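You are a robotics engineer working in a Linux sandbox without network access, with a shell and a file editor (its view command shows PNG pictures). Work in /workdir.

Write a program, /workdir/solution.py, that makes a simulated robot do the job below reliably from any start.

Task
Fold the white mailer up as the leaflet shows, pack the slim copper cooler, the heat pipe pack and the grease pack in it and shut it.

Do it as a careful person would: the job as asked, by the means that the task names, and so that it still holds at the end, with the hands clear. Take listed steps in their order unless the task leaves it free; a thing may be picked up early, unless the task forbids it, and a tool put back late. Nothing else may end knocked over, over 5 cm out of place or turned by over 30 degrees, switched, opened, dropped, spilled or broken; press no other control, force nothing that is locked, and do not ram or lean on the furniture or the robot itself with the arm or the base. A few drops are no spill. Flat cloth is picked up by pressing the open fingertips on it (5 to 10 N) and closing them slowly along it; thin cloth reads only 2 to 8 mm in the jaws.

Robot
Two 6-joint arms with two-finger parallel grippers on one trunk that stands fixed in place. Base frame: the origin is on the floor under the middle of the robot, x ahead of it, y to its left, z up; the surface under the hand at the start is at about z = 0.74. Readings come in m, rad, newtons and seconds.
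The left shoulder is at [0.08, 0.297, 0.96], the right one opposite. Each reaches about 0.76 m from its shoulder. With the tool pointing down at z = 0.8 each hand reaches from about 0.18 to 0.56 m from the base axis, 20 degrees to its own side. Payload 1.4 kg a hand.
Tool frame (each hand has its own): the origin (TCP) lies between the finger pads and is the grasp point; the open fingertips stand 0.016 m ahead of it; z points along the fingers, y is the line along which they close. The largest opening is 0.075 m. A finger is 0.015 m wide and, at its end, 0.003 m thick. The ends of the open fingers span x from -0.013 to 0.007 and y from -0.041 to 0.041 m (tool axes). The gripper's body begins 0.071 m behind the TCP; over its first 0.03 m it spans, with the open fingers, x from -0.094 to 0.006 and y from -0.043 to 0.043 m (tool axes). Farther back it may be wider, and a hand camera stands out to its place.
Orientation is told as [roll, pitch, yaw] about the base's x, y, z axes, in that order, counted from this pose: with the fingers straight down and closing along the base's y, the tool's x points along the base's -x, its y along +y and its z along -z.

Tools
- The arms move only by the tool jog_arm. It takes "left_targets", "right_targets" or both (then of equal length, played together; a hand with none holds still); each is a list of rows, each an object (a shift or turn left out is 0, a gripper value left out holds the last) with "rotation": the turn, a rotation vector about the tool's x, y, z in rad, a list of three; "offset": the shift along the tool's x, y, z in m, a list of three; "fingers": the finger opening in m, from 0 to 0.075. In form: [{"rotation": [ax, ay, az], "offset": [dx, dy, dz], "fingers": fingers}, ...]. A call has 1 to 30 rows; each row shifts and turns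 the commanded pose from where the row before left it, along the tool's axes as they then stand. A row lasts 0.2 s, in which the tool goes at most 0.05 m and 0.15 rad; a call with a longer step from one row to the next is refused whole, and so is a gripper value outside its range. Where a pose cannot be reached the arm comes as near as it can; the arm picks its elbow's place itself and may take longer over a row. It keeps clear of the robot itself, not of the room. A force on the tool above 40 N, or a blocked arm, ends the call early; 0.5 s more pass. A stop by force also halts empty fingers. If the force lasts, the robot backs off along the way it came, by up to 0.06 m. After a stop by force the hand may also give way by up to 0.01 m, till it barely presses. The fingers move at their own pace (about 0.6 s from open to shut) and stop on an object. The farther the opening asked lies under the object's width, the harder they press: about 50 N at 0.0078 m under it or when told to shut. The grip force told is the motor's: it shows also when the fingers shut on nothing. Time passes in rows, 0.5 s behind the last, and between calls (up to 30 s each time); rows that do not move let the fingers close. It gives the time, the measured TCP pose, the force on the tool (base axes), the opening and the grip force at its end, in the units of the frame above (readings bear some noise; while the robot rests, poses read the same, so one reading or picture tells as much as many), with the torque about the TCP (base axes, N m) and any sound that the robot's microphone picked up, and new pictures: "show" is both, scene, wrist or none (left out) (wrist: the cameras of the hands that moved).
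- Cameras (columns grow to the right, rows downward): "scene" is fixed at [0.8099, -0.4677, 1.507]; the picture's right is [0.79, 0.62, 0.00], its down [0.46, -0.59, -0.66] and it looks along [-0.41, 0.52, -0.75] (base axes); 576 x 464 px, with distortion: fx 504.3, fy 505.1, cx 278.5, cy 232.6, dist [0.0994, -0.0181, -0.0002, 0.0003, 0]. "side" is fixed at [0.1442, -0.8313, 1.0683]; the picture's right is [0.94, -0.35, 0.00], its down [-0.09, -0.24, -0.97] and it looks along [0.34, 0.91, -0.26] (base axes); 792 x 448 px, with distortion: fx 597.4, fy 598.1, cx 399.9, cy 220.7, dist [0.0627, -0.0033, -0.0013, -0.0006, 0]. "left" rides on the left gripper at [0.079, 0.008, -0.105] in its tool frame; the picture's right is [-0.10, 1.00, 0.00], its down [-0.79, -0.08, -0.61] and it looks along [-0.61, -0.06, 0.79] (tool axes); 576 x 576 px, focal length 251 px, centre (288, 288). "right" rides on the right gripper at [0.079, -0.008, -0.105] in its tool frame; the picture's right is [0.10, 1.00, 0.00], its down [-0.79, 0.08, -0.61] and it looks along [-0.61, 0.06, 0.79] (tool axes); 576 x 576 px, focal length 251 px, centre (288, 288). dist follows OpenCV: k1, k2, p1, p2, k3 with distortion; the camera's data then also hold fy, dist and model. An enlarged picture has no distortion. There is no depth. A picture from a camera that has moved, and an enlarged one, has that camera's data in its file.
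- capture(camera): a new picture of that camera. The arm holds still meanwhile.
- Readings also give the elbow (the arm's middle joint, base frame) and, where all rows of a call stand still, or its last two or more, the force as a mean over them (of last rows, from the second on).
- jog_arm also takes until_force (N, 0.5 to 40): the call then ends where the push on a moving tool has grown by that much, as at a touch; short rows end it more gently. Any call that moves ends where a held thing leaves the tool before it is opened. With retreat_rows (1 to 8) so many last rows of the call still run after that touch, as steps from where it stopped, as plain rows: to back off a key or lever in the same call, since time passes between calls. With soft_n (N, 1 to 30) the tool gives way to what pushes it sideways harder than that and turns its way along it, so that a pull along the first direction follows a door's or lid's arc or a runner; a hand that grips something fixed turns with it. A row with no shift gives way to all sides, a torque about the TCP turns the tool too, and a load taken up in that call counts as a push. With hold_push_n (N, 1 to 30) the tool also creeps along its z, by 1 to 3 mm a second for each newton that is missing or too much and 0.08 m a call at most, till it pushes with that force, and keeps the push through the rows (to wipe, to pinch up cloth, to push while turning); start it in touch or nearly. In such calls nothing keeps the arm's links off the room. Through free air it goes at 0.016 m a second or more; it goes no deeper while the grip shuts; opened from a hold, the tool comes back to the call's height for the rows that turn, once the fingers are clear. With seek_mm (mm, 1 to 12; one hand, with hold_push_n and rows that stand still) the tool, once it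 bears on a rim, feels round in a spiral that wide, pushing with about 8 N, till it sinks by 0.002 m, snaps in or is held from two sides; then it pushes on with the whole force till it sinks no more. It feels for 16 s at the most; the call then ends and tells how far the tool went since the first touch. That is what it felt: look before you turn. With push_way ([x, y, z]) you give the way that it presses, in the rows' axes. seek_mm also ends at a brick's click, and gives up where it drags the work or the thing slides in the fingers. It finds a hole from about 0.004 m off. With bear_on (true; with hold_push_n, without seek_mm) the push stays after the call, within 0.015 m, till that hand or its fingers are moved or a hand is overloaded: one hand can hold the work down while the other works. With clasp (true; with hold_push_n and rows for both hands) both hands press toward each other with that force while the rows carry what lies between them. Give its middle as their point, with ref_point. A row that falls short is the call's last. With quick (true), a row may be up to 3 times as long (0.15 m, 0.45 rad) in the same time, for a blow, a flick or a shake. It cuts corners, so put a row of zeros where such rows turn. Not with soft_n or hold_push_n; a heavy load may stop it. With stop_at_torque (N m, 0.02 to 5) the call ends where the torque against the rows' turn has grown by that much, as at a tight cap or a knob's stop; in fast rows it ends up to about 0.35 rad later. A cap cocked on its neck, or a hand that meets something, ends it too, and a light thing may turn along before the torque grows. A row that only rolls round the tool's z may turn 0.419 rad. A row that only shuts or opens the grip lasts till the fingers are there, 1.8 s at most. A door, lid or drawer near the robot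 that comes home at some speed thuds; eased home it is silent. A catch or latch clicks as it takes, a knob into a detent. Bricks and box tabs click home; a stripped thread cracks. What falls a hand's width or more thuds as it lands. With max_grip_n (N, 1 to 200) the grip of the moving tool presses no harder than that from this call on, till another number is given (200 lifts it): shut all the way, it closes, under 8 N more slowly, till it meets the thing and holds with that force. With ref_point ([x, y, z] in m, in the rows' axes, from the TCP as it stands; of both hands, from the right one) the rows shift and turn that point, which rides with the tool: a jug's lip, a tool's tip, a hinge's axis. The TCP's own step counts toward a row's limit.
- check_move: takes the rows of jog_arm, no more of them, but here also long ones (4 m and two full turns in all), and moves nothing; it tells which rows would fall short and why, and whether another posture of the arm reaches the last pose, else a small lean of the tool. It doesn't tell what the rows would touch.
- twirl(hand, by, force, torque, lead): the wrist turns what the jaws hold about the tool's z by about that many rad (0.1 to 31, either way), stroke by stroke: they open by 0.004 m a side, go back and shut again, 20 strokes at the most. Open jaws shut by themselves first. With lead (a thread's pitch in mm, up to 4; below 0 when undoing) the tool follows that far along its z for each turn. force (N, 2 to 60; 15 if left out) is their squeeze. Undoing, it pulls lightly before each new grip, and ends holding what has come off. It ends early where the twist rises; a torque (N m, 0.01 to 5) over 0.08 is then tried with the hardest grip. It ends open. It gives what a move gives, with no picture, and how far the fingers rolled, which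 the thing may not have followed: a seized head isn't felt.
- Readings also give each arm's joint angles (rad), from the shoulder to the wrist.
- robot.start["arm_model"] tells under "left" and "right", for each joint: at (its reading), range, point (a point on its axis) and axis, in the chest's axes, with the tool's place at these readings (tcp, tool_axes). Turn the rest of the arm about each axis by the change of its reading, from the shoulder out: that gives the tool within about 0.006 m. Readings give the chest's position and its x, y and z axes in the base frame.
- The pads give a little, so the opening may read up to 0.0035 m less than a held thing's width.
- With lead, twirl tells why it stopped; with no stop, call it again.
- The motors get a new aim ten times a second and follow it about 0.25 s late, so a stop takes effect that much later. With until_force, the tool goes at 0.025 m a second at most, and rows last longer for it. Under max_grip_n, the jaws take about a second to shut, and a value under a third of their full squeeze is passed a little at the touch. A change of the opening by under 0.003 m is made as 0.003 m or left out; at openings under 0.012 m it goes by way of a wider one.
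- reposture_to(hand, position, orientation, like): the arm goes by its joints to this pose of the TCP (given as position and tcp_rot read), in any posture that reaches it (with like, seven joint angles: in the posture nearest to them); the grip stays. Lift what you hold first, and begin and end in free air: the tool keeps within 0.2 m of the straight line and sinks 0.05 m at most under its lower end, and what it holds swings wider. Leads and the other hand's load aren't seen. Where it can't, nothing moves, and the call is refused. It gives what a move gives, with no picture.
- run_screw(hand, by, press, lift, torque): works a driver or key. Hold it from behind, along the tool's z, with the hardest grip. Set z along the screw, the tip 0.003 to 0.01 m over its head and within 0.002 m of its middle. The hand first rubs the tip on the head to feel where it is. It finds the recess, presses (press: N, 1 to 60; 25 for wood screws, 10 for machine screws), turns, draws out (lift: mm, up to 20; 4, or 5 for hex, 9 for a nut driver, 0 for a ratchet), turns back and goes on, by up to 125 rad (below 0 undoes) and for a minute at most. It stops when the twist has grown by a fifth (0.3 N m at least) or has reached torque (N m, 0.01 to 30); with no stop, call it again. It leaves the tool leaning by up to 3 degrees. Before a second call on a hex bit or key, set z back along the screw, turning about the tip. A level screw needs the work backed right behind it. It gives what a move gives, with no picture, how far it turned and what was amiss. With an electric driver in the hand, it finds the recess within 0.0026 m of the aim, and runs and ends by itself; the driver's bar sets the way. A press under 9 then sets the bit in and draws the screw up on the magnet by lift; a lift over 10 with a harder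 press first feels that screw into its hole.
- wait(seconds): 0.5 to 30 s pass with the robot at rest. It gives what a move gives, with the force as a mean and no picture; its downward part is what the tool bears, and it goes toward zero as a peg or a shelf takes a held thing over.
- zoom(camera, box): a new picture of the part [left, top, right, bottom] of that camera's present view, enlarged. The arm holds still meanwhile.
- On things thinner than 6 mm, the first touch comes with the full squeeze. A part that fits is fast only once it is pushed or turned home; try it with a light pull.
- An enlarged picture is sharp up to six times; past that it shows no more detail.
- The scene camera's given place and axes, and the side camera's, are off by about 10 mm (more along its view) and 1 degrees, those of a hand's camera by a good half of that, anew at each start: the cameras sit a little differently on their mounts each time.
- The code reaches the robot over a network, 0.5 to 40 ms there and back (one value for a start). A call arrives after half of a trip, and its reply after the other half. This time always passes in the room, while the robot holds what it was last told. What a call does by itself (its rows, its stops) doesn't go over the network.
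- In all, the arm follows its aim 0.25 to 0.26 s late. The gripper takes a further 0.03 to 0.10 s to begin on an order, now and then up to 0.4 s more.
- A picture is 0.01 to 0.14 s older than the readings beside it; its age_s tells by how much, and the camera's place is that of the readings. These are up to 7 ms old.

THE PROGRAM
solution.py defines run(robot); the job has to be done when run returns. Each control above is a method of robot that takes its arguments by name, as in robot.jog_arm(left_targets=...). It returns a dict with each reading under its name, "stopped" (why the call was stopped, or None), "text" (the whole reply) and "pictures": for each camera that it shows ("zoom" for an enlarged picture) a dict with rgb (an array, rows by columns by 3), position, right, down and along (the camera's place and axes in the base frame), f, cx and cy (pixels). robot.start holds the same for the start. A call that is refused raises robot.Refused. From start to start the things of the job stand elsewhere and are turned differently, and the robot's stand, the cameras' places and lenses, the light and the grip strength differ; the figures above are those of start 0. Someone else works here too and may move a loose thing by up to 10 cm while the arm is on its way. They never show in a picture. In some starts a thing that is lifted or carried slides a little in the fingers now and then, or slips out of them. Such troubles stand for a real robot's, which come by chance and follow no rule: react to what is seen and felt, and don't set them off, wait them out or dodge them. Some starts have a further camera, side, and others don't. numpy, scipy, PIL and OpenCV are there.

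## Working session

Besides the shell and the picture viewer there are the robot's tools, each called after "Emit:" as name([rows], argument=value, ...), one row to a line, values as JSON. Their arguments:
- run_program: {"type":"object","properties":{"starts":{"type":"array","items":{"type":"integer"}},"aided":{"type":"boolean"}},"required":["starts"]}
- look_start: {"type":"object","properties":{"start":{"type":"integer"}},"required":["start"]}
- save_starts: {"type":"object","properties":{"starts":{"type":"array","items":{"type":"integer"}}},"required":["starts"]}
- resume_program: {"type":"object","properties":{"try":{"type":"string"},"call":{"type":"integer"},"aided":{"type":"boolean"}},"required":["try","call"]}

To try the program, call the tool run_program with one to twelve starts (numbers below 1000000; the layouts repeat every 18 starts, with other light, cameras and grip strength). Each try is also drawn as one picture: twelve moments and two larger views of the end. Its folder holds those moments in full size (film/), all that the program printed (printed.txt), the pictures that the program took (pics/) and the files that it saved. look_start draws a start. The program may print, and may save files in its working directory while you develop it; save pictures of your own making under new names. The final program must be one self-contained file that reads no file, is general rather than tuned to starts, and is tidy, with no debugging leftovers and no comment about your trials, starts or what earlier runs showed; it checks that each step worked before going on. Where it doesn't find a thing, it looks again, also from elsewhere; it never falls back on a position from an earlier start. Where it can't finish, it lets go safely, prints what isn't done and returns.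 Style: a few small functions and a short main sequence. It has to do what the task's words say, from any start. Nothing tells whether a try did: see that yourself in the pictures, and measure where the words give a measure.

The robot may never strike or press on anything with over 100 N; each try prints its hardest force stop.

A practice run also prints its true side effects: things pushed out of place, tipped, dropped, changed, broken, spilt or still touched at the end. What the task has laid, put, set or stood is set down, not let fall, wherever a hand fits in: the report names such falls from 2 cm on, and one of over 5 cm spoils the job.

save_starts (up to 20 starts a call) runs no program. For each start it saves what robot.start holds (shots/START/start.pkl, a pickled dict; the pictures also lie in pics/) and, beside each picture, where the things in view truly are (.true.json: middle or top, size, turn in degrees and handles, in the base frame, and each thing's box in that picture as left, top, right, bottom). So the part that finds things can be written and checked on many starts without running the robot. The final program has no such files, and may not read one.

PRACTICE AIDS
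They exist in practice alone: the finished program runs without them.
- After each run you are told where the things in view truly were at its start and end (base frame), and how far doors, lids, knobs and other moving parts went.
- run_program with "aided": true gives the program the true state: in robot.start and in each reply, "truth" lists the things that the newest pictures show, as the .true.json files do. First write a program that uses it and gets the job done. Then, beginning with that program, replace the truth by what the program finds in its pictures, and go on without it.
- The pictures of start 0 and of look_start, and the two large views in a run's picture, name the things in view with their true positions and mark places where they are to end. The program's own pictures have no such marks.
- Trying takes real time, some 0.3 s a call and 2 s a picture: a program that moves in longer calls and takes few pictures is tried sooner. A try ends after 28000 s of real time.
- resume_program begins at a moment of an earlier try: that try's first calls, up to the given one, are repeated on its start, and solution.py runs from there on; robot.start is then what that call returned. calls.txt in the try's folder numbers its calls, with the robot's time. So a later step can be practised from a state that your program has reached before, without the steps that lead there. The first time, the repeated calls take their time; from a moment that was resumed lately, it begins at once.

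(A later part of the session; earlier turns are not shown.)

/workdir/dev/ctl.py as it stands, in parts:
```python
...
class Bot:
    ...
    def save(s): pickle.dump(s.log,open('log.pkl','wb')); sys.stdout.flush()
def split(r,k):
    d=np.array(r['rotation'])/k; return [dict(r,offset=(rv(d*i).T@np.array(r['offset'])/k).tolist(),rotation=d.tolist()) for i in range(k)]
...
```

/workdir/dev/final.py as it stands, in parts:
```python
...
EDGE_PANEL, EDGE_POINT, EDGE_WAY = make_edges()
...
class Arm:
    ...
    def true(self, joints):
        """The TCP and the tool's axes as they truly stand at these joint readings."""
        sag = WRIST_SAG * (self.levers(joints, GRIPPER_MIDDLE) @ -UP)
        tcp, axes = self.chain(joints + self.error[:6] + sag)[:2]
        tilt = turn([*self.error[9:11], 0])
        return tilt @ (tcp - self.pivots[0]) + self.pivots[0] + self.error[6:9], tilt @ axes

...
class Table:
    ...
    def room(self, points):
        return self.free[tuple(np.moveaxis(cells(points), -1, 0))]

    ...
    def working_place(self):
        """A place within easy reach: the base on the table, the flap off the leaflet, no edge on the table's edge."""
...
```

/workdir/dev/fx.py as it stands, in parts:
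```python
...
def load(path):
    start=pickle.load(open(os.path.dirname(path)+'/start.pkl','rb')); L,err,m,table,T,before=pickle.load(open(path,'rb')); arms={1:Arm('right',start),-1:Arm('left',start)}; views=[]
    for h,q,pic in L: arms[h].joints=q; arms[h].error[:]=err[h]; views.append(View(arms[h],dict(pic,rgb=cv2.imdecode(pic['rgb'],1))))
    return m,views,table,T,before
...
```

```bash
cd /workdir/dev; sed -n 1130,1700p final.py
```

```text
def break_off(job):
    """Puts back an item that is still held, and takes the hands away."""
    with suppress(Trouble, job.robot.Refused):
        if job.load:
            hand, item, pose = job.load
            job.in_table_frame()
            job.move({hand: [raised(job.here(hand), 125), resting(hand)._replace(axes=job.here(hand).axes)]})
            job.swing({hand: [raised(pose, 110)]})
            set_down(job, hand, item, pose, 110)
    with suppress(Trouble, job.robot.Refused):
        job.withdraw()
    job.in_mailer_frame()


def attempt(job, action, *arguments):
    """Tells whether the action ran through; if it did not, the hands are taken away."""
    try:
        action(*arguments)
    except Trouble:
        break_off(job)
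        return False
    return True


def spare_place(job, item, hand, lean, swept):
    """A place for the item that the hand reaches, away from the swept points and from everything else."""
    def cost(place):
        outline = item_outline(item, place)
        room = min(gap(outline, taken), job.table.room(outline).min() + 15, outline[:, 1].min() - job.table.edge + 25)
        return length((place - [hand * 400, 430, -np.pi / 2]) * [1, 1, 100]) - 20 * min(room, 55)

    taken = np.vstack([swept] + [item_outline(other, place) for other, place in job.items.items() if other != item])
    places = product(hand * np.arange(360, 530, 40), range(280, 590, 50), np.radians([-120, -90, -60]))
    for place in sorted(map(np.array, places), key=cost):
        if job.can_take(hand, holding(place, lean), raised(holding(place, lean), 110)):
            return place
    raise Trouble(f'there is no room to set the {item.name} aside')


def clear_way(job):
    """Sets aside the items that the blank would run into, or that lie where the hands will work."""
    swept = sweep(route(job.table, job.mailer.place, job.work_place))[::3]
    start, end = posed(EDGE_POINT, job.mailer.place), posed(EDGE_POINT, job.work_place)
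    for item, _ in product(ITEMS, range(3)):
        outline = item_outline(item, job.items[item])
        if gap(outline, swept) < min(25, gap(outline, start) - 3) or gap(outline, end) < 40:
            hand, lean = pick(job, item)
            job.items[item] = spare_place(job, item, hand, lean, swept)
            pose = holding(job.items[item], lean)
            job.swing({hand: [raised(pose, 70)]})
            if not set_down(job, hand, item, pose, 70):
                seek(job, item)


def is_packed(job, item, floor):
    """Whether enough of the item's colour is seen in the box."""
    inside = posed(grid((0, 0), (76, 46), 2, floor + ITEM_HEIGHT), job.mailer.place)
    coloured = np.prod(item.size) - np.prod(item.label or 0)
    return 4 * from_above(inspect(job)[:2], partial(tinted, item), inside).sum() > .45 * coloured


def lay_in(job, item, floor):
    hand, lean = pick(job, item)
    job.in_mailer_frame()
    inside = holding(np.array([0, item.size[1] / 3 - 20, np.pi * (hand < 0)]), lean, floor=floor)
    beside = inside._replace(point=np.array([hand * 220, -22, 125]))
    over = beside._replace(point=np.array([0, -18, 110]))
    job.swing({hand: [beside]})
    job.move({hand: [over]}, 30)
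    set_down(job, hand, item, inside, 110)
    job.move({hand: [over] * 2 + [beside]}, 30)


def pack(job, item):
    """Lays the item in the box, on those that came before it."""
    floor = CARD + ITEM_HEIGHT * ITEMS.index(item)
    for _ in range(5):
        attempt(job, lay_in, job, item, floor)
        if is_packed(job, item, floor):
            return
        seek(job, item)
    raise Trouble(f'the {item.name} did not get into the box')


# ----------------------------------------------------------------------------------------- the front wall and the ears

PRISED = 6
# The first and the last press of a prise's approach. Near the cross beam, the arm has room only for light ones.
PRISE_PRESSES = [(18, 18), (6, 18), (5, 15), (4, 12), (3, 9)]
PRISE_GRIP = 10
UPRIGHT = 75
ANY_FOLD = range(0, 111, 10)


def work_at(job, name, enough, action, *doubtful):
    """Repeats the action until the panel is seen to be folded far enough."""
    for _ in range(8):
        attempt(job, action)
        inspect(job, *doubtful or [{name: ANY_FOLD}])
        if max(job.mailer['back'], job.mailer['outer', 1]) < 10 and not is_in_place(job, [30, 14, 8]):
            slide_into_place(job)
            job.in_mailer_frame()
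            inspect(job)
        if job.mailer[name] >= enough:
            return
    raise Trouble('the card would not stay folded')


def aside(hand):
    return Pose(np.array([hand * 270, -20, 130.]), astride(hand * X, -Y, 10))


def on_base(hand, x, y, lean, tilt, press=12):
    return Pose(np.array([hand * x, y, 2.]), astride(hand * X, -Y, lean, tilt), force=-press * UP)


def prise(job, hand, name, hinge, out, camera, width, tilt=0, roll=28, dwell=.5):
    """Bends a flat panel up a little, so that a fingertip gets under it.

    One fingertip presses at the crease, the other catches the free edge, and the hand rolls over the first one.
    """
    def over(lean, grip=width + 7.5):
        return Pose(hinge + width / 2 * out + UP, astride(out, camera, lean, tilt), grip, force=-press * UP)

    arm, crease, lean, press = job.arms[hand], job.heading() @ np.cross(UP, out), 5, 0
    job.swing({hand: [raised(over(8), 60)], -hand: [aside(-hand)]})
    job.move({hand: [raised(over(8), 13)]}, settle=2)
    for first, press in PRISE_PRESSES:
        pressed = [pushing(over(angle), -force * UP) for angle, force in np.linspace((8, first), (lean, press), 3)]
        with suppress(Trouble):
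            job.move({hand: [raised(over(8), 4), *pressed]}, 8)
            break
    moment = arm.moment
    if posed(hinge + (width + 4) * out, job.mailer.place)[1] > job.table.edge:
        for lean in np.arange(3.2, -2.5, -.6):
            job.move({hand: [over(lean)]}, 6)
            if (arm.moment - moment) @ crease > 10 * width:
                break
    shut = over(lean - .5, width - 28)
    job.move({hand: [shut]}, max_grip_n=PRISE_GRIP)
    pin = pushing(job.here(hand, -outer_finger(shut.axes, out, arm.width)), shut.force)
    rolled = [pin._replace(axes=astride(out, camera, -angle, tilt)) for angle in range(0, roll + 1, 2)]
    job.move({hand: rolled}, 6)
    job.wait(dwell)
    held, wide = arm.width > shut.grip + 3, over(0).grip
    loose = raised(rolled[-1], job.here(hand, pin.finger).point[2] + 1 if held else 7)
    job.move({hand: [loose, loose, gripping(loose, wide), gripping(shifted(loose, 3 * UP), wide)]}, 24)
    job.move({hand: [raised(loose, z)._replace(grip=wide, axes=astride(out, camera, lean, tilt))
                     for z, lean in ((40, -20), (105, 0))]}, 30, max_grip_n=200)
    job.mailer[name] = 12 * held


def overfold(job, hand, behind, stops, hold, away, height=60):
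    """Pushes a panel so far past its right angle that it springs back to it, while the other hand holds the base.

    behind(angle) is the fingertip's pose behind the panel; from there it goes to the pose `away`, and up.
    Tells whether the fingertip got to the last stop.
    """
    start, end = behind(stops[0]), behind(stops[-1])
    job.swing({hand: [raised(start, height)], -hand: [raised(hold, height)]})
    job.move({hand: [shifted(start, 8 * UP)], -hand: [raised(hold, 8)]}, settle=1)
    job.move({hand: [start], -hand: [raised(hold, 0), hold]}, 8)
    hold = hold._replace(point=job.here(-hand).point)
    extra = job.track([{hand: [behind(angle) for angle in leg], -hand: [hold]} for leg in legs(stops, 12)])[hand]
    job.wait(4)
    arrived = length(job.here(hand, end.finger).point - end.point) < 5
    back = [behind(angle) for angle in np.linspace(stops[-1] - 10, stops[-1] * .62, 5)] + [away]
    job.move({hand: [pushing(pose, .7 * max(0, 1 - i / 4) * (pose.force + extra)) for i, pose in enumerate(back)]}, 14)
    job.move({hand: [raised(away, 110)], -hand: [raised(hold, 2), raised(hold, height)]})
    return arrived


def fold_back_ear(job, side):
    name, hinge, out = ('back ear', side), np.array([side * 90, 76, 0]), side * X

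    def behind(angle):
        reach = 68.7 if angle < 5 else 45.7 if angle < 15 else 40.7 * cos(angle)
        point = hinge + reach * out + (3.5 if angle < 15 else 1.5 + 40.7 * sin(angle)) * UP
        force = (UP * cos(angle) - out * sin(angle)) * np.interp(angle, [10, 30], [0, 1.5])
        return Pose(point, astride(out, -Y, 40, 10), force=force)

    def action():
        if job.mailer[name] < PRISED:
            prise(job, side, name, hinge, out, -Y, 52.7, tilt=15)
        else:
            overfold(job, side, behind, [0, 10, 90, 152, 154], on_base(-side, 25, 35, 15, 15), behind(62))
            job.mailer[name] = 90

    work_at(job, name, UPRIGHT, action)


def loosen_side(job, side):
    name = 'inner', side
    work_at(job, name, PRISED, lambda: prise(job, side, name, side * 168.2 * X, side * X, -Y, 66.3))


def behind_front(job, angle):
    """The right hand's outer fingertip behind the front wall; it leans no farther than the cross beam allows."""
    room = np.interp(job.mailer.place[1], [340, 360], [0, 1])
    lean = np.interp(angle, [13, 45], [4 + 11 * room, 22 + 6 * room])
    axes = astride(-Y, X, lean, np.interp(angle, [13, 100], [18, 28]))
    if angle < 5:
        reach, z = 69.5, 4.5
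    elif angle < 66:
        reach = 67.5 * cos(angle) - 15 * sin(lean) - np.interp(angle, [13, 35], [4, 7])
        z = max(4.5, 1.5 + 67.5 * sin(angle) - 15 * cos(lean))
    else:
        reach, z = 52 * cos(angle + 3), 1.5 + 52 * sin(angle + 3)
    force = (Y * sin(angle) + UP * cos(angle)) * np.interp(angle, [15, 40], [0, 3.5])
    return Pose(np.array([55, -56.5 - reach, z]), axes, 75, outer_finger(axes, -Y, 75), force)


def fold_front_wall(job):
    def action():
        if job.mailer['front'] < PRISED:
            prise(job, 1, 'front', np.array([70, -56.5, 0]), -Y, X, 67.5, roll=30, dwell=4)
        else:
            stops = [0, 15, 24, 36, 50, 68, 90, 110, 128, 140, 150, 154]
            overfold(job, 1, partial(behind_front, job), stops, on_base(-1, 22, 22, 22, 3, 16), behind_front(job, 62))
            job.mailer['front'], job.mailer['front ear', 1], job.mailer['front ear', -1] = 88, -35, -35

    work_at(job, 'front', UPRIGHT, action)


def right_front_wall(job):
    """Pushes the front wall upright if it leans outward: its ears would stand too high for the sides to roll over."""
    def behind(angle):
        return pushing(behind_front(job, angle), Y * np.interp(angle, [70, 90], [0, 1.5]))

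    def action():
        overfold(job, 1, behind, [50, 70, 86, 90], on_base(-1, 35, 0, 12, 3), behind(50), 110)
        job.mailer['front'] = 88

    if job.mailer['front'] < 84:
        work_at(job, 'front', 82, action)


def fold_front_ear(job, side):
    def behind(angle):
        angles = [-60, -45, -10, 30, 60, 90, 120, 150]
        x = np.interp(angle, angles, [146, 122, 127, 125, 109, 90, 70, 52])
        y = np.interp(angle, angles, [-104, -101, -72, -44, -28, -22, -20, -28])
        z = np.interp(angle, angles, [15, 15, 20, 26, 26, 25, 22, 17])
        lean, tilt = np.interp(angle, [-45, 30], [44, 52]), np.interp(angle, [-45, 0, 150], [-18, -8, 4])
        force = (Y * cos(angle) - side * X * sin(angle)) * np.interp(angle, [-30, 0], [0, 1.2])
        return Pose(np.array([side * x, y, z]), astride(side * X, -Y, lean, tilt), force=force)

    def action():
        stops, away = [-60, -45, 60, 120, 148, 150], shifted(behind(90), side * 28 * X)
        job.mailer[name] = 88 if overfold(job, side, behind, stops, on_base(-side, 35, 0, 12, 3), away, 110) else 40

    name = 'front ear', side
    work_at(job, name, 60, action, {name: range(-40, 41, 20)})


# ----------------------------------------------------------------------------------------- the back wall and the sides

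def pinch(job, hand, pose):
    """Shuts the jaws on card."""
    job.move({hand: [gripping(pose, 0)] * 3})
    if not 1 < job.arms[hand].width < 5:
        raise Trouble('the jaws missed the card')


def on_back_ear(side, angle, slant, grip=0, press=0):
    """The jaws on a back ear, with the back wall at the angle; slant is the tool's angle to the wall's normal."""
    along, off = np.interp(slant, [-20, 50], [36, 32]), np.interp(slant, [-20, 50], [30, 28])
    y, z = along * cos(angle) - off * sin(angle), along * sin(angle) + off * cos(angle)
    return Pose(np.array([side * 90, 56.5 + y, 1.5 + z]), astride(side * X, -Y, 0, angle - slant), grip, 0, -press * UP)


def let_go(job, hand):
    """Opens the jaws where they are and draws them back."""
    pose = gripping(job.here(hand), 26)
    job.move({hand: [gripping(pose, 0), pose, pose, pose, drawn_back(pose, 85)]}, max_grip_n=200)


def raise_back_wall(job):
    """Lifts the back wall by its ears, hand over hand, and draws the box to a handy place; the left hand holds on."""
    holder, angle = None, max(0, job.mailer['back'])
    job.swing({hand: [raised(drawn_back(on_back_ear(hand, *stand, 26), 45), 130)]
               for hand, stand in ((-1, (0, -9)), (1, (28, 20)))})
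    for hand, end, slant in ((-1, 28, -9), (1, 60, 20), (-1, 90, 48)):
        if angle > end - 5 and end < 90:
            continue
        start = on_back_ear(hand, angle, slant, 26)
        job.move({hand: [drawn_back(start, 45)]}, settle=1)
        job.move({hand: [start]}, 12, settle=1)
        pinch(job, hand, start)
        if holder and end == 90:
            job.mailer.place[:] = 0, max(job.table.edge + 66, 372), 0
            job.track([{1: [on_back_ear(1, angle, 20, 0, 2)], -1: [on_back_ear(-1, angle, 48, 0, 2)]}] * 2, 6, loose=UP)
            holder = on_back_ear(1, angle, 20, 26)
        if holder:
            job.move({-hand: [holder] * 3 + [drawn_back(holder, 50)], hand: [on_back_ear(hand, angle, slant, 0, 4)]})
        job.move({hand: [on_back_ear(hand, now, slant, 0, 4) for now in np.linspace(angle, end, 5)]}, 10)
        holder = on_back_ear(hand, end, slant, 26)
        angle = job.mailer['back'] = end
    job.move({-1: [on_back_ear(-1, 90, 48, 0, 8)]})


def rolling(side, x, z, lean, grip, push_out=0, push_up=0):
    """The inner fingertip's pose while a side wall is rolled over the ears."""
    axes = astride(side * X, -Y, lean, np.interp(z, [5, 60], [12, 24]) if x > 150 else 24)
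    force = np.array([side * push_out, 0, push_up])
    return Pose(np.array([side * x, -8, z]), axes, grip, -outer_finger(axes, side * X, grip), force)


def swinging_up(side, angle):
    """The fingertip under the inner wall, with the outer wall at the angle."""
    reach = np.interp(angle, [0, 20, 60, 100], [135, 131, 126, 121])
    lean, grip = np.interp(angle, [0, 40], [50, 44]), round(np.interp(angle, [55, 95], [0, 70]))
    return rolling(side, 93.3 + reach * cos(angle), 3.5 + reach * sin(angle), lean, grip,
                   -.9 * sin(angle), .9 * cos(angle))


def gathering(side, angle, grip=75):
    """The outer fingertip behind an outer wall that has sprung back to the angle."""
    reach, lean = np.interp(angle, [32, 90], [55, 44]), np.interp(angle, [32, 90], [52, 40])
    pose = rolling(side, 95 + reach * cos(angle), 1.5 + reach * sin(angle), lean, grip, -1.5 * sin(angle))
    return pose._replace(finger=-pose.finger)


def bending_over(side, angle):
    """The fingertip behind the inner wall, bent by the angle over the ears. Pushed low, the lower crease gives way."""
    reach, lean = np.interp(angle, [60, 90], [20, 29]), np.interp(angle, [20, 90, 130], [44, 40, 28])
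    x, z = 93.3 - reach * sin(angle) - 1.5 * cos(angle), 69.5 + reach * cos(angle) + 1.5 * sin(angle)
    grip = round(np.interp(angle, [40, 80], [70, 35]) if angle < 80 else max(28, (94.8 - x) / cos(lean)))
    return rolling(side, x, z, lean, grip, -115 / reach * cos(min(angle, 90)), -115 / reach * sin(angle))


def bending_down(side, angle):
    """The fingertip on the inner wall, which hangs by the angle into the box; the other finger is behind the outer."""
    reach, lean = np.interp(angle, [48, 66], [23, 62]), np.interp(angle, [48, 60, 70], [28, 14, 2])
    x, z = 86.4 - reach * cos(angle) - 1.5 * sin(angle), 68.7 - reach * sin(angle) + 1.5 * cos(angle)
    return rolling(side, x, z, lean, round((94.8 - x) / cos(lean)), 0, -110 / reach * cos(angle))


def on_side(side, z, grip=0, press=0):
    return rolling(side, 89.9, z, 0, grip, 0, -press)._replace(finger=0)


def seat(job, side):
    """Squeezes a rolled side wall together and presses it down, so that its tabs click into the base."""
    job.move({side: [on_side(side, 10)] * 3}, 6)
    job.move({side: [on_side(side, 10)] * 3}, 6, max_grip_n=6)
    with suppress(Trouble):
        job.move({side: [on_side(side, 6, 0, 12)] * 2}, 6)
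    free = on_side(side, 10, 26)
    job.move({side: [on_side(side, 10), free, free, drawn_back(free, 85)]}, max_grip_n=200)
    top = Pose(np.array([side * 87, -20, 72]), astride(side * X, -Y, 0, 20))
    job.move({side: [raised(top, 85)] * 3}, settle=1)
    with suppress(Trouble):
        job.move({side: [top, pushing(top, -17 * UP)]}, 6)
    job.move({side: [top, raised(top, 90)]})


def swing_up(job, side):
    """Raises a flat side wall and bends its upper part over the two ears."""
    start = rolling(side, 250, 3.5, 50, 0)
    job.swing({side: [raised(start, 70)]})
    job.move({side: [raised(start, 10)]}, settle=1)
    job.move({side: [start, swinging_up(side, 0)]}, 8)
    job.move({side: [swinging_up(side, angle) for angle in np.linspace(0, 98, 16)[1:]]}, 14)
    job.mailer['outer', side], job.mailer['top', side], job.mailer['inner', side] = 50, 30, 70
    job.move({side: [bending_over(side, angle) for angle in range(18, 91, 9)]}, 10)


def gather_up(job, side):
    """Brings a side wall that was rolled, but has sprung open again, back over the ears."""
    job.swing({side: [drawn_back(gathering(side, 32), 70)]}, settle=1)
    job.move({side: [gathering(side, angle) for angle in np.linspace(32, 90, 7)]}, 12)
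    job.move({side: [gathering(side, 90, grip) for grip in range(70, 39, -6)]})


def roll(job, side):
    """Rolls a side wall over the two ears, until its inner part hangs in the box."""
    (swing_up if job.mailer['outer', side] < 25 else gather_up)(job, side)
    job.move({side: [bending_over(side, angle) for angle in range(100, 131, 10)]}, 10)
    job.move({side: [bending_down(side, angle) for angle in np.linspace(48, 70, 9)[1:]]}, 10)


def steady_for(job, side):
    """Has the other hand hold the box, and its back wall up, while a side wall is rolled."""
    if side == 1:
        raise_back_wall(job)
    else:
        job.swing({1: [drawn_back(on_side(1, 25, 28), 70)]}, settle=1)
        job.move({1: [on_side(1, 25, 28)]}, 12)
        job.move({1: [on_side(1, 25)] * 3 + [on_side(1, 25, 0, 7)]})
    inspect(job, hands=[side])


def fold_side(job, side):
    def action():
        steady_for(job, side)
        job.clicks = 0
        for clicks_needed in (2, 2, 1):
            roll(job, side)
            seat(job, side)
            if job.clicks >= clicks_needed:
                job.mailer.lock(*[(name, side) for name in ('outer', 'top', 'inner', 'front ear', 'back ear')])
                break
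        let_go(job, -side)

    work_at(job, ('inner', side), 85, action, {'back': range(0, 91, 10)}, {('outer', side): range(0, 91, 15)})


# ----------------------------------------------------------------------------------------------------------- the lid

LID_HINGE = np.array([0, 59, 69.5])
LID_LENGTH = 109.5
FLAP_AT_REST = 56
ANY_LID = range(-60, 93, 8)
# The way in which the lid comes down: its fold, the flap's fold, the finger's gap from the flap and its push.
TUCK = [(-20, 72, 3, 1), (5, 88, 0, 2), (24, 100, 0, 2.5), (36, 108, 0, 3.5), (46, 112, 0, 3.5), (58, 112, 0, 3),
        (70, 108, 0, 2)]


def along(fold):
    """The direction of a panel that is folded so far forward from the upright."""
    return UP * cos(fold) - Y * sin(fold)


def on_rim(side, x=80, lean=55, tilt=15):
    return Pose(np.array([side * x, -12, 72.]), astride(side * X, -Y, lean, tilt), force=-16 * UP)


def hold_rim(job, hand, rim, others=()):
    """Presses the box down by a side wall, while the other hand goes through its poses."""
    over = raised(rim, 90)
    job.swing({hand: [drawn_back(over, 70), over], **({-hand: others} if others else {})}, settle=1)
    job.move({hand: [raised(rim, 72), rim]}, 8)


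def leave_rim(job, hand, rim):
    job.move({hand: [raised(rim, 74), drawn_back(raised(rim, 84), 10), drawn_back(raised(rim, 90), 70)]}, 25)


def on_wing(side, fold, grip=0, lid=4):
    out = side * X * cos(fold) + along(lid + 90) * sin(fold)
    point = LID_HINGE + side * 82 * X + 66 * along(lid) + 49 * out
    return Pose(point, tool_axes(along(lid) * cos(22) + out * sin(22), out), grip)


def fold_wing(job, side):
    """Folds a wing of the lid to a little past its right angle, so that it will clear the side wall."""
    def action():
        fold, rim = max(0, job.mailer[name]), on_rim(-side)
        start, free = on_wing(side, fold, 36, job.mailer['lid']), on_wing(side, 95, 30)
        hold_rim(job, -side, rim, [drawn_back(start, 110), drawn_back(start, 45)])
        job.move({side: [drawn_back(start, 45)]}, settle=1)
        job.move({side: [start]}, 12)
        pinch(job, side, start)
        job.move({side: [on_wing(side, now) for now in np.linspace(fold, 150, 15)]}, 14)
        job.track([{side: [on_wing(side, now)]} for now in (156, 159)])
        job.wait(16)
        job.move({side: [on_wing(side, now) for now in np.linspace(156, 95, 7)]}, 20)
        job.move({side: [free, free, drawn_back(free, 50)]}, 25)
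        job.mailer[name], job.mailer['lid'], job.mailer['flap'] = 93, 2, -6
        job.swing({side: [drawn_back(on_wing(side, 20, 30), 110)]})
        leave_rim(job, -side, rim)

    name = 'wing', side
    work_at(job, name, 83, action)


def on_flap(lid, flap, grip=0):
    """The left hand's jaws on the flap. They cannot lean back with it, so they set it upright as they shut."""
    way = along(max(lid + flap, 2))
    point = LID_HINGE - 45 * X + LID_LENGTH * along(lid) + 38 * along(lid + flap)
    return Pose(point, tool_axes(way * cos(38) - X * sin(38), -X - way), grip)


def fold_flap(job):
    """Creases the flap, which leaves the lid leaning back, out of the way of the packing."""
    def bend(stops, step):
        job.move({-1: [on_flap(*folds) for leg in legs(stops, 12) for folds in leg]}, step)

    def action():
        lid, flap = job.mailer['lid'], job.mailer['flap']
        start, free = on_flap(lid, flap, 44), on_flap(-44, 59, 44)
        hold_rim(job, 1, on_rim(1))
        job.swing({-1: [shifted(start, [-110, -35, 25]), drawn_back(start, 45)]}, settle=1)
        job.move({-1: [start]}, 12)
        pinch(job, -1, start)
        bend([(lid, flap), (lid, flap + 25), (-80, 105)], 14)
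        job.wait(4)
        bend([(-80, 105), (-44, 59)], 20)
        job.move({-1: [free, free, drawn_back(free, 45), shifted(free, [-120, -60, 40])]}, 25)
        job.mailer['lid'], job.mailer['flap'] = -40, FLAP_AT_REST
        leave_rim(job, 1, on_rim(1))

    work_at(job, 'flap', 45, action, {'lid': ANY_LID, 'flap': range(0, 61, 12)})
    job.mailer.lock('flap', fold=FLAP_AT_REST)


def hooking(lid, flap, gap=0, push=0, slack=0):
    """One fingertip of the right hand on the flap's outside; once the lid is on its way down, the other on the lid."""
    axes, edge = astride(-Y, X, 26, 25), LID_HINGE - 20 * X + LID_LENGTH * along(lid)
    point = edge + 35 * along(lid + flap) - (1.5 + gap) * along(lid + flap + 90)
    outside = along(max(lid, 26) - 90)
    span = (edge + 1.5 * outside - point) @ outside / (along(-64) @ outside)
    grip = min(75, round(np.interp(lid, [-42, 0, 26], [10, span + 12, span]) + slack))
    on_flap_force = push * along(lid + 180 + np.interp(flap, [58, 90], [-32, 0]))
    on_lid_force = (gap == 0) * np.interp(lid, [25, 38, 52], [0, 1.5, 3.5]) * along(lid + 90)
    return Pose(point, axes, grip, outer_finger(axes, -Y, grip), on_flap_force + on_lid_force)


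def on_lid(lid, grip=70, lean=8, press=0, gap=0):
    axes, point = astride(-Y, X, lean, 25), LID_HINGE - 20 * X + 80 * along(lid) - (3 + gap) * along(lid + 90)
    return Pose(point, axes, grip, -outer_finger(axes, -Y, grip), press * along(lid + 90))


def tuck_in(job):
    """Brings the lid down with the flap bent in behind the front wall."""
    lid, flap, rim = job.mailer['lid'], job.mailer['flap'], on_rim(-1, 88.5, 40, 8)
    start = hooking(lid, flap, 24, 0, 20 * (lid > 0))
    hold_rim(job, -1, rim, [shifted(drawn_back(start, 45), [120, -30, 20]), drawn_back(start, 45)])
    job.move({1: [start]}, 12, settle=1)
    stops = [(lid, flap, 10, 0)] + [stop for stop in TUCK if stop[0] > min(lid + 4, 40)]
    poses = [hooking(*stand) for a, b in pairwise(stops) for stand in np.linspace(a, b, 4)[1:]]
    job.track([{1: [pose]} for pose in poses], gain=.8, loose=X, most_lag=18)
    poses = on_lid(73, poses[-1].grip + 12, 22, 5), on_lid(76, 70, 14, 5), on_lid(82, press=4)
    job.track([{1: [pose]} for pose in poses], gain=.8, loose=X)
    leave_rim(job, -1, rim)


def shut(job):
    def action():
        if job.mailer['lid'] < 70:
            tuck_in(job)
        else:
            job.swing({1: [on_lid(90, gap=60)], -1: [aside(-1)]})
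        job.move({1: [on_lid(92, press=9)]}, 6)
        job.wait(8)
        job.move({1: [on_lid(90, gap=height) for height in (0, 30, 150)]}, 15)
        job.mailer['lid'], job.mailer['flap'] = 90, 90

    work_at(job, 'lid', 80, action, {'lid': ANY_LID, 'flap': range(48, 111, 12)})


# ----------------------------------------------------------------------------------------------------------- the job

STEPS = [('bring the blank within reach', arrange),
         ('fold the right back ear', fold_back_ear, 1),
         ('fold the left back ear', fold_back_ear, -1),
         ('loosen the right side', loosen_side, 1),
         ('loosen the left side', loosen_side, -1),
         ('fold the front wall', fold_front_wall),
         ('fold the right front ear', fold_front_ear, 1),
         ('fold the left front ear', fold_front_ear, -1),
         ('set the front wall upright', right_front_wall),
         ('fold the back wall and the right side', fold_side, 1),
         ('fold the left side', fold_side, -1),
         ('fold the right wing', fold_wing, 1),
         ('fold the left wing', fold_wing, -1),
         ('fold the flap', fold_flap),
         *[(f'pack the {item.name}', pack, item) for item in ITEMS],
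         ('shut the lid', shut)]


def run(robot):
    job = Job(robot)
    for number, (_, step, *arguments) in enumerate(STEPS):
        try:
            step(job, *arguments)
        except (Trouble, robot.Refused) as trouble:
            print(f'Gave up: {trouble}. Not done: {", ".join(name for name, *_ in STEPS[number:])}.')
            break_off(job)
            return
```

```bash
cd /workdir/dev; cat fx.py | head -120; cat fsol.sh; ls /workdir; ls /workdir/tries 2>/dev/null | tail -30
```

```text
"""dev harness round final.py: logs, marks, truth for printing only"""
import sys,pickle,os,glob,traceback,time
import numpy as np, cv2
import final as F
from final import *
from PIL import Image
np.set_printoptions(precision=1,suppress=True,linewidth=200)
TN={'front wall':'front','back wall':'back','lid':'lid','tuck flap':'flap'}
for w,s in(('right',1),('left',-1)):
    for a,b in(('front ear','front ear'),('back ear','back ear'),('outer wall','outer'),('wall top','top'),('inner wall','inner'),('lid wing','wing')): TN[w+' '+a]=(b,s)
def sh(k): return k[0].upper()+(k[1] if k=='flap' else '') if isinstance(k,str) else ''.join(w[0] for w in k[0].split())+'+-'[k[1]<0]
def true_place(T,name='white mailer'):
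    m=[t for t in T if t['name']==name]
    return np.array([-m[0]['centre'][1]*1e3,m[0]['centre'][0]*1e3,wrapped(np.radians(m[0]['yaw']+90))]) if m else None
def true_angles(T): return {TN[t['name'][13:]]:t['now'] for t in T if 'now' in t and t['name'][13:] in TN}
class S: k=0; shown={}; counts=None; job=None; pics=[]; truth=[]; spy=None; clock=0; save=True; verbose=False; force=0
def say(*a): print(*a); sys.stdout.flush()
class Proxy:
    def __init__(s,r,n): s.r=r; s.n=n; s.start=r.start; s.Refused=r.Refused
    def __getattr__(s,k):
        f=getattr(s.r,k)
        def g(**a):
            s.n+=1; r=f(**a)
            if k=='capture':
                arm=[x for x in S.job.arms.items() if x[1].name==a['camera']]
                if arm: S.pics.append((arm[0][0],arm[0][1].joints,r['pictures'][a['camera']])); S.truth+=r.get('truth',[])
            if 'clock' in r:
                S.clock=r['clock']; S.force=max(S.force,*[np.linalg.norm(r[n+'_ft_force']) for n in('left','right')]); S.reply=r
            if r.get('heard'): say('   SOUND',r['heard'],where())
            if r.get('stopped'): say('   STOP',r['stopped'][:150],where(),r['left_ft_force'],r['right_ft_force'])
            if k=='jog_arm' and 'out of reach' in r['text']: say('   SHORT',[l[:150] for l in r['text'].split('\n') if 'out of reach' in l],where())
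            if k=='reposture_to': say('   REAIM',a['hand'],[np.degrees(x.aim-x.joints) for x in S.job.arms.values() if x.name==a['hand']],where())
            return r
        return g
def where(): return '<'+' '.join(f'{f.name}:{f.lineno}' for f in traceback.extract_stack() if f.filename.endswith('final.py') and f.name not in('send','play','move','swing','track','wait'))+'>'
def dump(label):
    j=S.job; S.k+=1
    if S.save: pickle.dump(([(h,q,dict(p,rgb=cv2.imencode('.jpg',p['rgb'],[1,97,cv2.IMWRITE_JPEG_SAMPLING_FACTOR,cv2.IMWRITE_JPEG_SAMPLING_FACTOR_444])[1])) for h,q,p in S.pics],{h:a.error.copy() for h,a in j.arms.items()},j.mailer,j.table,S.truth,S.before),open(f'n{S.k:02d}_{label}.pkl','wb'))
def state():
    j=S.job; A=true_angles(S.truth); p=true_place(S.truth); m=j.mailer
    if p is None: A={n:m[n] for n in NAMES[1:]}
    out=f'at {m.place*[1,1,57.3]} '+(f'err {np.r_[(m.place-p)[:2],57.3*wrapped(m.place[2]-p[2])]} ' if p is not None else '')
    out+=' '.join(f'{sh(k)}={v:.0f}/{m[k]:.0f}' for k,v in sorted(A.items(),key=lambda kv:sh(kv[0])) if abs(v-S.shown.get(k,0))>2.5 or abs(v-m[k])>8); S.shown={**S.shown,**{k:v for k,v in A.items() if abs(v-S.shown.get(k,0))>2.5}}
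    return out
def logged(name,show):
    f=getattr(F,name)
    def g(*a,**k):
        import copy; S.pics=[]; S.truth=[]; S.before=copy.deepcopy(S.job.mailer)
        try: return f(*a,**k)
        finally: dump(name); say(f' n{S.k:02d} t={S.clock:.0f} {name}',show(*a,**k))
    setattr(F,name,g)
def patch():
    fit0,find0,init0,tour0,locate0=F.fit,F.find_item,F.Trouble.__init__,F.Job.tour,F.locate
    def fit(*a,**k): S.counts=fit0(*a,**k); return S.counts
    def find(item,views,*a,**k):
        r=find0(item,views,*a,**k); p=true_place(S.truth[::-1],item.name)
        say(f'   find {item.name[:6]} v{len(views)} s={r[0]:.2f}',r[1]*[1,1,57.3],'' if p is None else f'err {np.r_[(r[1]-p)[:2],28.65*wrapped(2*(r[1][2]-p[2]))]}')
        if len(views)==1: S.pics=S.pics[-1:]; S.before=None; dump('find'); S.pics=[]; S.truth=[]
        return r
    def init(s,*a): init0(s,*a); say('   TROUBLE',str(a)[:200],where())
    def locate(m,views,*a):
        locate0(m,views,*a)
        if len(views)==2 and 'slide_into' in where() and 'inspect' not in where(): say('   slid',state(),S.counts); S.truth=[]; S.pics=[]
    F.fit,F.find_item,F.Trouble.__init__,F.locate=fit,find,init,locate
    logged('inspect',lambda *a,**k:f'{state()} c={S.counts.mean():.0f}')
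    logged('survey',lambda j:f'{state()} c={np.median(S.counts):.0f} edge {j.table and j.table.edge}')
    fa0=F.is_packed
    def packed(job,item,floor):
        f=F.from_above
        def g(*a): r=f(*a); say('   tint area',round(4*r.sum())); return r
        F.from_above=g
        try: return fa0(job,item,floor)
        finally: F.from_above=f
    F.is_packed=packed
    move0=F.Hands.move
    def move(s,poses,*a,**k):
        move0(s,poses,*a,**k)
        if S.verbose:
            for h,p in poses.items():
                arm=s.arms[h]; p=p[-1]; say('    ','LR'[h>0],np.round(p.point),'e',s.here(h,p.finger).point-p.point,'F',(s.heading().T@FROM_BASE@S.reply[arm.name+'_ft_force']).round(),'w %.1f'%arm.width,'M',(s.heading().T@arm.moment).round(-1),'rot',np.degrees(turn_of(s.here(h).axes@p.axes.T)),where().split()[-1])
        if S.spy and any(w in where() for w in S.spy): spy()
    F.Hands.move=move
def project(c,P):
    d=P-c['position']; x,y=d@c['right']/(d@c['along']),d@c['down']/(d@c['along']); return c['cx']+c['f']*x,c['cy']+c['f']*y
def spy(pt=np.array([0,10,70]),half=150,cam=None):
    j=S.job; cam=cam or getattr(S,'cam','side'); cam=cam if cam in S.start['pictures'] else 'scene'; S.k+=1; c=S.start['pictures'][cam]; H,W=c['rgb'].shape[:2]
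    P=((posed(pt,j.mailer.place)+740*UP)/1e3)@FROM_BASE; u,v=project(c,P); k=c['f']*half/1e3/((P-c['position'])@c['along'])
    r=j.robot.zoom(camera=cam,box=[int(max(0,u-k)),int(max(0,v-k)),int(min(W,u+k)),int(min(H,v+k))]); Image.fromarray(r['pictures']['zoom']['rgb']).save(f'e{S.k:02d}.png')
    T=r.get('truth',[]); A=true_angles(T); p=true_place(T); ch={k:v for k,v in A.items() if abs(v-S.shown.get(k,0))>1.5}
    say(f'  >> e{S.k:02d}',' '.join(f'{sh(k)}={v:.0f}' for k,v in sorted(ch.items(),key=lambda kv:sh(kv[0]))),'|',p*[1,1,57.3] if p is not None else '',where().split()[-1]); S.shown={**S.shown,**ch}
def mark(n):
    j=S.job; r,items=j.robot,j.items; j.robot=None; j.items={k.name:v for k,v in items.items()}
    pickle.dump((j,r.n,S.start,S.shown),open(f'mark_{n}.pkl','wb')); j.robot,j.items=r,items
    say(f'--- MARK {n} call {r.n} t {S.clock:.0f} F {S.force:.0f} cpu {time.process_time():.0f} ({F.STEPS[n][0]})'); S.force=0
def begin(robot,at=None):
    sys.stdout=open('out.txt','w'); patch(); first=0
    if at:
        run,n=at.split(':'); j,calls,S.start,S.shown=pickle.load(open(glob.glob(f"/workdir/runs/{run}/mark_{n}.pkl" if "start" in run else f"/workdir/runs/{run}*/mark_{n}.pkl")[0],'rb'))
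        j.robot=Proxy(robot,calls); j.items={it:j.items[it.name] for it in ITEMS if it.name in j.items}; first=int(n)+1
    else: S.start=dict(robot.start); j=Job(Proxy(robot,0))
    pickle.dump(S.start,open('start.pkl','wb')); S.job=j; S.first=first; return j
def go(last=99):
    for n,(name,f,*a) in list(enumerate(F.STEPS))[S.first:last+1]:
        try: f(S.job,*a)
        except Exception as e:
            say('FAILED',name,repr(e)[:200],[f"{f.name}:{f.lineno}" for f in traceback.extract_tb(e.__traceback__)][1:]); return
        mark(n)
    say('DONE')
def load(path):
    start=pickle.load(open(os.path.dirname(path)+'/start.pkl','rb')); L,err,m,table,T,before=pickle.load(open(path,'rb')); arms={1:Arm('right',start),-1:Arm('left',start)}; views=[]
    for h,q,pic in L: arms[h].joints=q; arms[h].error[:]=err[h]; views.append(View(arms[h],dict(pic,rgb=cv2.imdecode(pic['rgb'],1))))
    return m,views,table,T,before
def draw(views,m=None,name='/workdir/pics/m.png',cols=4,w=400):
    T=[]
    for v in views:
        im=np.clip(v.rgb*.85,0,255).astype('u1').copy()
        if m:
            for p in v.pixels(m.folded(EDGE_POINT+1.5*UP,EDGE_PANEL)):
                if abs(p).max()<2000: cv2.circle(im,tuple(np.round(p).astype(int).tolist()),1,(255,0,0),-1)
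        T.append(cv2.resize(im,(w,w),interpolation=cv2.INTER_AREA))
#!/bin/bash
# fsol.sh mark last [code]
cat > /workdir/solution.py <<F
import sys; sys.path.insert(0,'/workdir/dev')
from fx import *
def run(robot):
    job=begin(robot,'$1'); ${3:-pass}
    go(${2:-99})
F
cd /workdir; python -c "import solution"; [ -n "$1" ] && grep "MARK ${1#*:} " runs/${1%:*}*/out.txt -H; true
dev
pics
runs
shots
solution.py
start0
```

```bash
cd /workdir/dev; cat > /tmp/wp.py <<'E'
import sys,glob,pickle,json
sys.path.insert(0,'/workdir/dev')
from fx import *
rows=[]
for f in sorted(glob.glob('/workdir/runs/1[23]*/mark_0.pkl')):
    try:
        j,*_=pickle.load(open(f,'rb'))
    except Exception as e:
        continue
    run=f.split('/')[-2]; st=int(run.split('start')[1].split('_')[0])
    t=j.table
    rows.append((st%18,run,j.work_place[1],t.working_place()[1],t.edge,round(j.mailer.place[1]),[int(t.room(EDGE_POINT+y*Y).min()) for y in (340,348,356,364,372,380,390)]))
for r in sorted(rows): print(*r)
E
python /tmp/wp.py; python - <<'E'
import json,glob
for s in (5015,):
    for f in glob.glob(f'/workdir/shots/{s}/pics/*scene*.true.json'):
        for t in json.load(open(f)) if isinstance(json.load(open(f)),list) else json.load(open(f)).get('things',[]):
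            if 'now' not in t: print(t)
E
```

```text
3 125_start1011 400.0 400.0 324.0 406 [180, 172, 164, 156, 148, 140, 132]
3 138_start1029 400.0 400.0 324.0 405 [181, 173, 165, 157, 149, 141, 132]
9 125_start1017 364.0 364.0 180.0 367 [36, 28, 20, 12, 4, 0, 0]
10 125_start1018 364.0 364.0 272.0 368 [141, 133, 125, 117, 109, 101, 92]
10 138_start1036 364.0 364.0 276.0 371 [140, 132, 124, 116, 108, 100, 92]
11 125_start1019 350.0 350.0 176.0 348 [16, 8, 0, 0, 0, 0, 0]
11 138_start1037 346.0 348.0 176.0 346 [16, 8, 0, 0, 0, 0, 0]
12 125_start1020 364.0 364.0 280.0 365 [105, 99, 91, 83, 75, 68, 58]
12 138_start1038 364.0 364.0 280.0 370 [105, 99, 91, 83, 75, 68, 58]
13 125_start1021 364.0 364.0 268.0 367 [112, 104, 96, 88, 80, 72, 64]
13 138_start1039 364.0 364.0 268.0 368 [116, 108, 100, 92, 84, 76, 68]
14 125_start1022 364.0 364.0 220.0 370 [77, 69, 61, 53, 45, 37, 28]
14 138_start1040 364.0 364.0 220.0 369 [76, 68, 60, 52, 44, 36, 28]
15 125_start1023 364.0 364.0 212.0 366 [43, 35, 28, 20, 12, 4, 0]
15 138_start1041 364.0 364.0 212.0 367 [40, 32, 24, 16, 8, 4, 0]
16 125_start1024 364.0 364.0 212.0 367 [72, 64, 56, 48, 40, 32, 24]
16 138_start1042 364.0 364.0 212.0 365 [72, 64, 56, 48, 40, 32, 24]
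17 125_start1025 364.0 364.0 164.0 364 [32, 24, 16, 8, 0, 0, 0]
17 138_start1043 364.0 364.0 164.0 370 [40, 32, 24, 16, 8, 0, 0]
{'name': 'white mailer', 'centre': [0.394, 0.074, 0.741], 'size': [0.186, 0.113, 0.003], 'yaw': 95.0, 'tilt': 0, 'foot_top_z': [0.74, 0.743], 'box': [220, 241, 316, 301]}
{'name': 'slim copper cooler', 'centre': [0.273, 0.38, 0.748], 'size': [0.08, 0.05, 0.016], 'yaw': -28.0, 'tilt': 0, 'foot_top_z': [0.74, 0.756], 'box': [399, 244, 442, 282]}
{'name': 'white mailer inside', 'top': [0.39, 0.074, 0.743], 'size': [0.142, 0.086], 'yaw': 95.0}
{'name': 'heat pipe pack', 'centre': [0.391, -0.262, 0.748], 'size': [0.12, 0.036, 0.016], 'yaw': 59.0, 'tilt': 0, 'foot_top_z': [0.74, 0.756], 'box': [109, 206, 151, 250]}
{'name': 'grease pack', 'centre': [0.455, 0.414, 0.748], 'size': [0.1, 0.028, 0.016], 'yaw': 38.0, 'tilt': 0, 'foot_top_z': [0.74, 0.756], 'box': [401, 314, 438, 364]}
```

```bash
cd /workdir/runs; ls -d 14*; ls 141*; cat 141*/out.txt | cut -c1-220; ls 141*/pics | tail -20; ls 141*/film
```

```text
140_start1037
141_start1037
calls.txt
film
film.png
out.txt
pics
printed.txt
solution.py
start.pkl
     R [ 70. -90.  13.] e [-0.7  0.7 -0.4] F [-2.  0. -3.] w 74.7 M [-120.  -80. -110.] rot [0.1 0.1 0.1] <prise:1256>
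   TROUBLE ("right hand would fall short: row 6, 7, 8 (row 6: the arm would meet the robot's body; short by 0.007 m and 0.017 rad; another posture of the arm reaches the last pose)",) <prise:1260>
     R [ 70. -90.   1.] e [ 3.8 -3.3 -0.1] F [ 3.  0. 20.] w 74.1 M [-620.  270. -190.] rot [-1.5 -0.8  0.4] <prise:1260>
     R [ 70. -90.   1.] e [ 3.6 -3.2 -1.2] F [ 3. -1. 19.] w 74.4 M [-530.  280. -170.] rot [-1.3 -0.6  0.4] <prise:1265>
     R [ 70. -90.   1.] e [ 3.4 -2.9 -1.5] F [ 2. -1. 19.] w 74.4 M [-280.  220. -160.] rot [-1.1 -0.6  0.6] <prise:1265>
     R [ 70. -90.   1.] e [ 3.6 -2.4 -1.1] F [ 3. -4. 19.] w 74.4 M [720. 260.  30.] rot [-0.7 -0.9  0.4] <prise:1265>
     R [ 70. -90.   1.] e [ 3.7 -1.2 -1.2] F [ 2. -5. 20.] w 67.8 M [640. 300. -60.] rot [-0.  -1.1  0.6] <prise:1269>
     R [ 73. -58.   1.] e [ 0.7 -0.2 -2.7] F [-2.  0. 16.] w 48.6 M [460. 120.  50.] rot [-0.8 -0.1  0.3] <prise:1272>
     R [ 73. -58.  10.] e [-0.9 -0.4 -0.2] F [-3.  3. -5.] w 74.7 M [130.  70.  20.] rot [-0.7  0.1 -1.1] <prise:1276>
     R [ 73. -58. 105.] e [1.2 0.3 1.6] F [-4.  5.  0.] w 74.7 M [-180.  -30.   80.] rot [-0.3  0.1 -0.2] <prise:1277>
   slid at [ -4.3 358.8   0.3] err [-14.3  25.8   3.3] F=6/6 [187 180]
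   slid at [ -1.2 359.2  -0.1] err [-3.2  1.2 -0.1]  [185 181]
   slid at [ -3.3 358.3   0. ] err [-5.3  0.3  0. ]  [189 179]
     R [ 70. -90.  13.] e [ 1.9  0.1 -0.2] F [ 6. -5.  1.] w 75.0 M [-30. 160. -70.] rot [-0.1 -0.3  0. ] <prise:1256>
     R [ 70. -90.   1.] e [ 5.  -4.3 -0.5] F [ 2. -1. 21.] w 74.7 M [-610.  290. -190.] rot [-1.8 -0.8  0.2] <prise:1260>
     R [ 70. -90.   1.] e [ 4.7 -3.4 -1.4] F [ 1. -1. 19.] w 74.7 M [-410.  250. -160.] rot [-1.7 -0.8  0.2] <prise:1265>
     R [ 70. -90.   1.] e [ 4.7 -3.5 -1.4] F [ 2. -4. 20.] w 74.7 M [130. 240. -80.] rot [-1.2 -0.9  0.3] <prise:1265>
     R [ 70. -90.   1.] e [ 5.1 -2.6 -1.5] F [ 1. -3. 20.] w 67.2 M [620. 230.   0.] rot [-0.7 -1.3  0.4] <prise:1269>
     R [ 75. -59.   0.] e [-0.6  1.4  1.9] F [ 0. -3. 17.] w 63.9 M [810. 110.  10.] rot [-0.1  0.1  0.2] <prise:1272>
     R [ 75. -59.   6.] e [ 0.9 -1.5  1.7] F [-4.  4. -4.] w 75.0 M [ 90. -20. 100.] rot [-0.9 -0.3 -0.6] <prise:1276>
     R [ 75. -59. 105.] e [ 1.5 -0.6  2.2] F [-5.  5.  1.] w 75.0 M [-160.  -10.   80.] rot [-0.4 -0.1 -0.3] <prise:1277>
[(340, np.float32(16.0)), (344, np.float32(12.0)), (348, np.float32(8.0)), (352, np.float32(4.0)), (356, np.float32(0.0)), (360, np.float32(0.0)), (364, np.float32(0.0))]
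632_right.json
632_right.png
633_left.json
633_left.png
637_right.json
637_right.png
638_left.json
638_left.png
642_right.json
642_right.png
643_left.json
643_left.png
671_right.json
671_right.png
672_left.json
672_left.png
676_right.json
676_right.png
677_left.json
677_left.png
00_472s.png
01_472s.png
02_500s.png
03_500s.png
04_529s.png
05_529s.png
06_558s.png
07_558s.png
08_588s.png
09_588s.png
10_606s.png
11_606s.png
```

```bash
cd /workdir/runs/141_start1037; python - <<'E'
from PIL import Image
import glob
for f in sorted(glob.glob('film/*')): print(f, Image.open(f).size)
a=Image.open('film/11_606s.png'); b=Image.open('film/10_606s.png'); c=Image.open('pics/677_left.png'); d=Image.open('pics/671_right.png')
W=Image.new('RGB',(1400,1100))
W.paste(a,(0,0)); W.paste(b,(800,0)); W.paste(c,(0,500)); W.paste(d,(600,500)); W.save('/workdir/pics/m.png')
E
```

```text
film/00_472s.png (640, 400)
film/01_472s.png (640, 400)
film/02_500s.png (640, 400)
film/03_500s.png (640, 400)
film/04_529s.png (640, 400)
film/05_529s.png (640, 400)
film/06_558s.png (640, 400)
film/07_558s.png (640, 400)
film/08_588s.png (640, 400)
film/09_588s.png (640, 400)
film/10_606s.png (640, 400)
film/11_606s.png (640, 400)
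```

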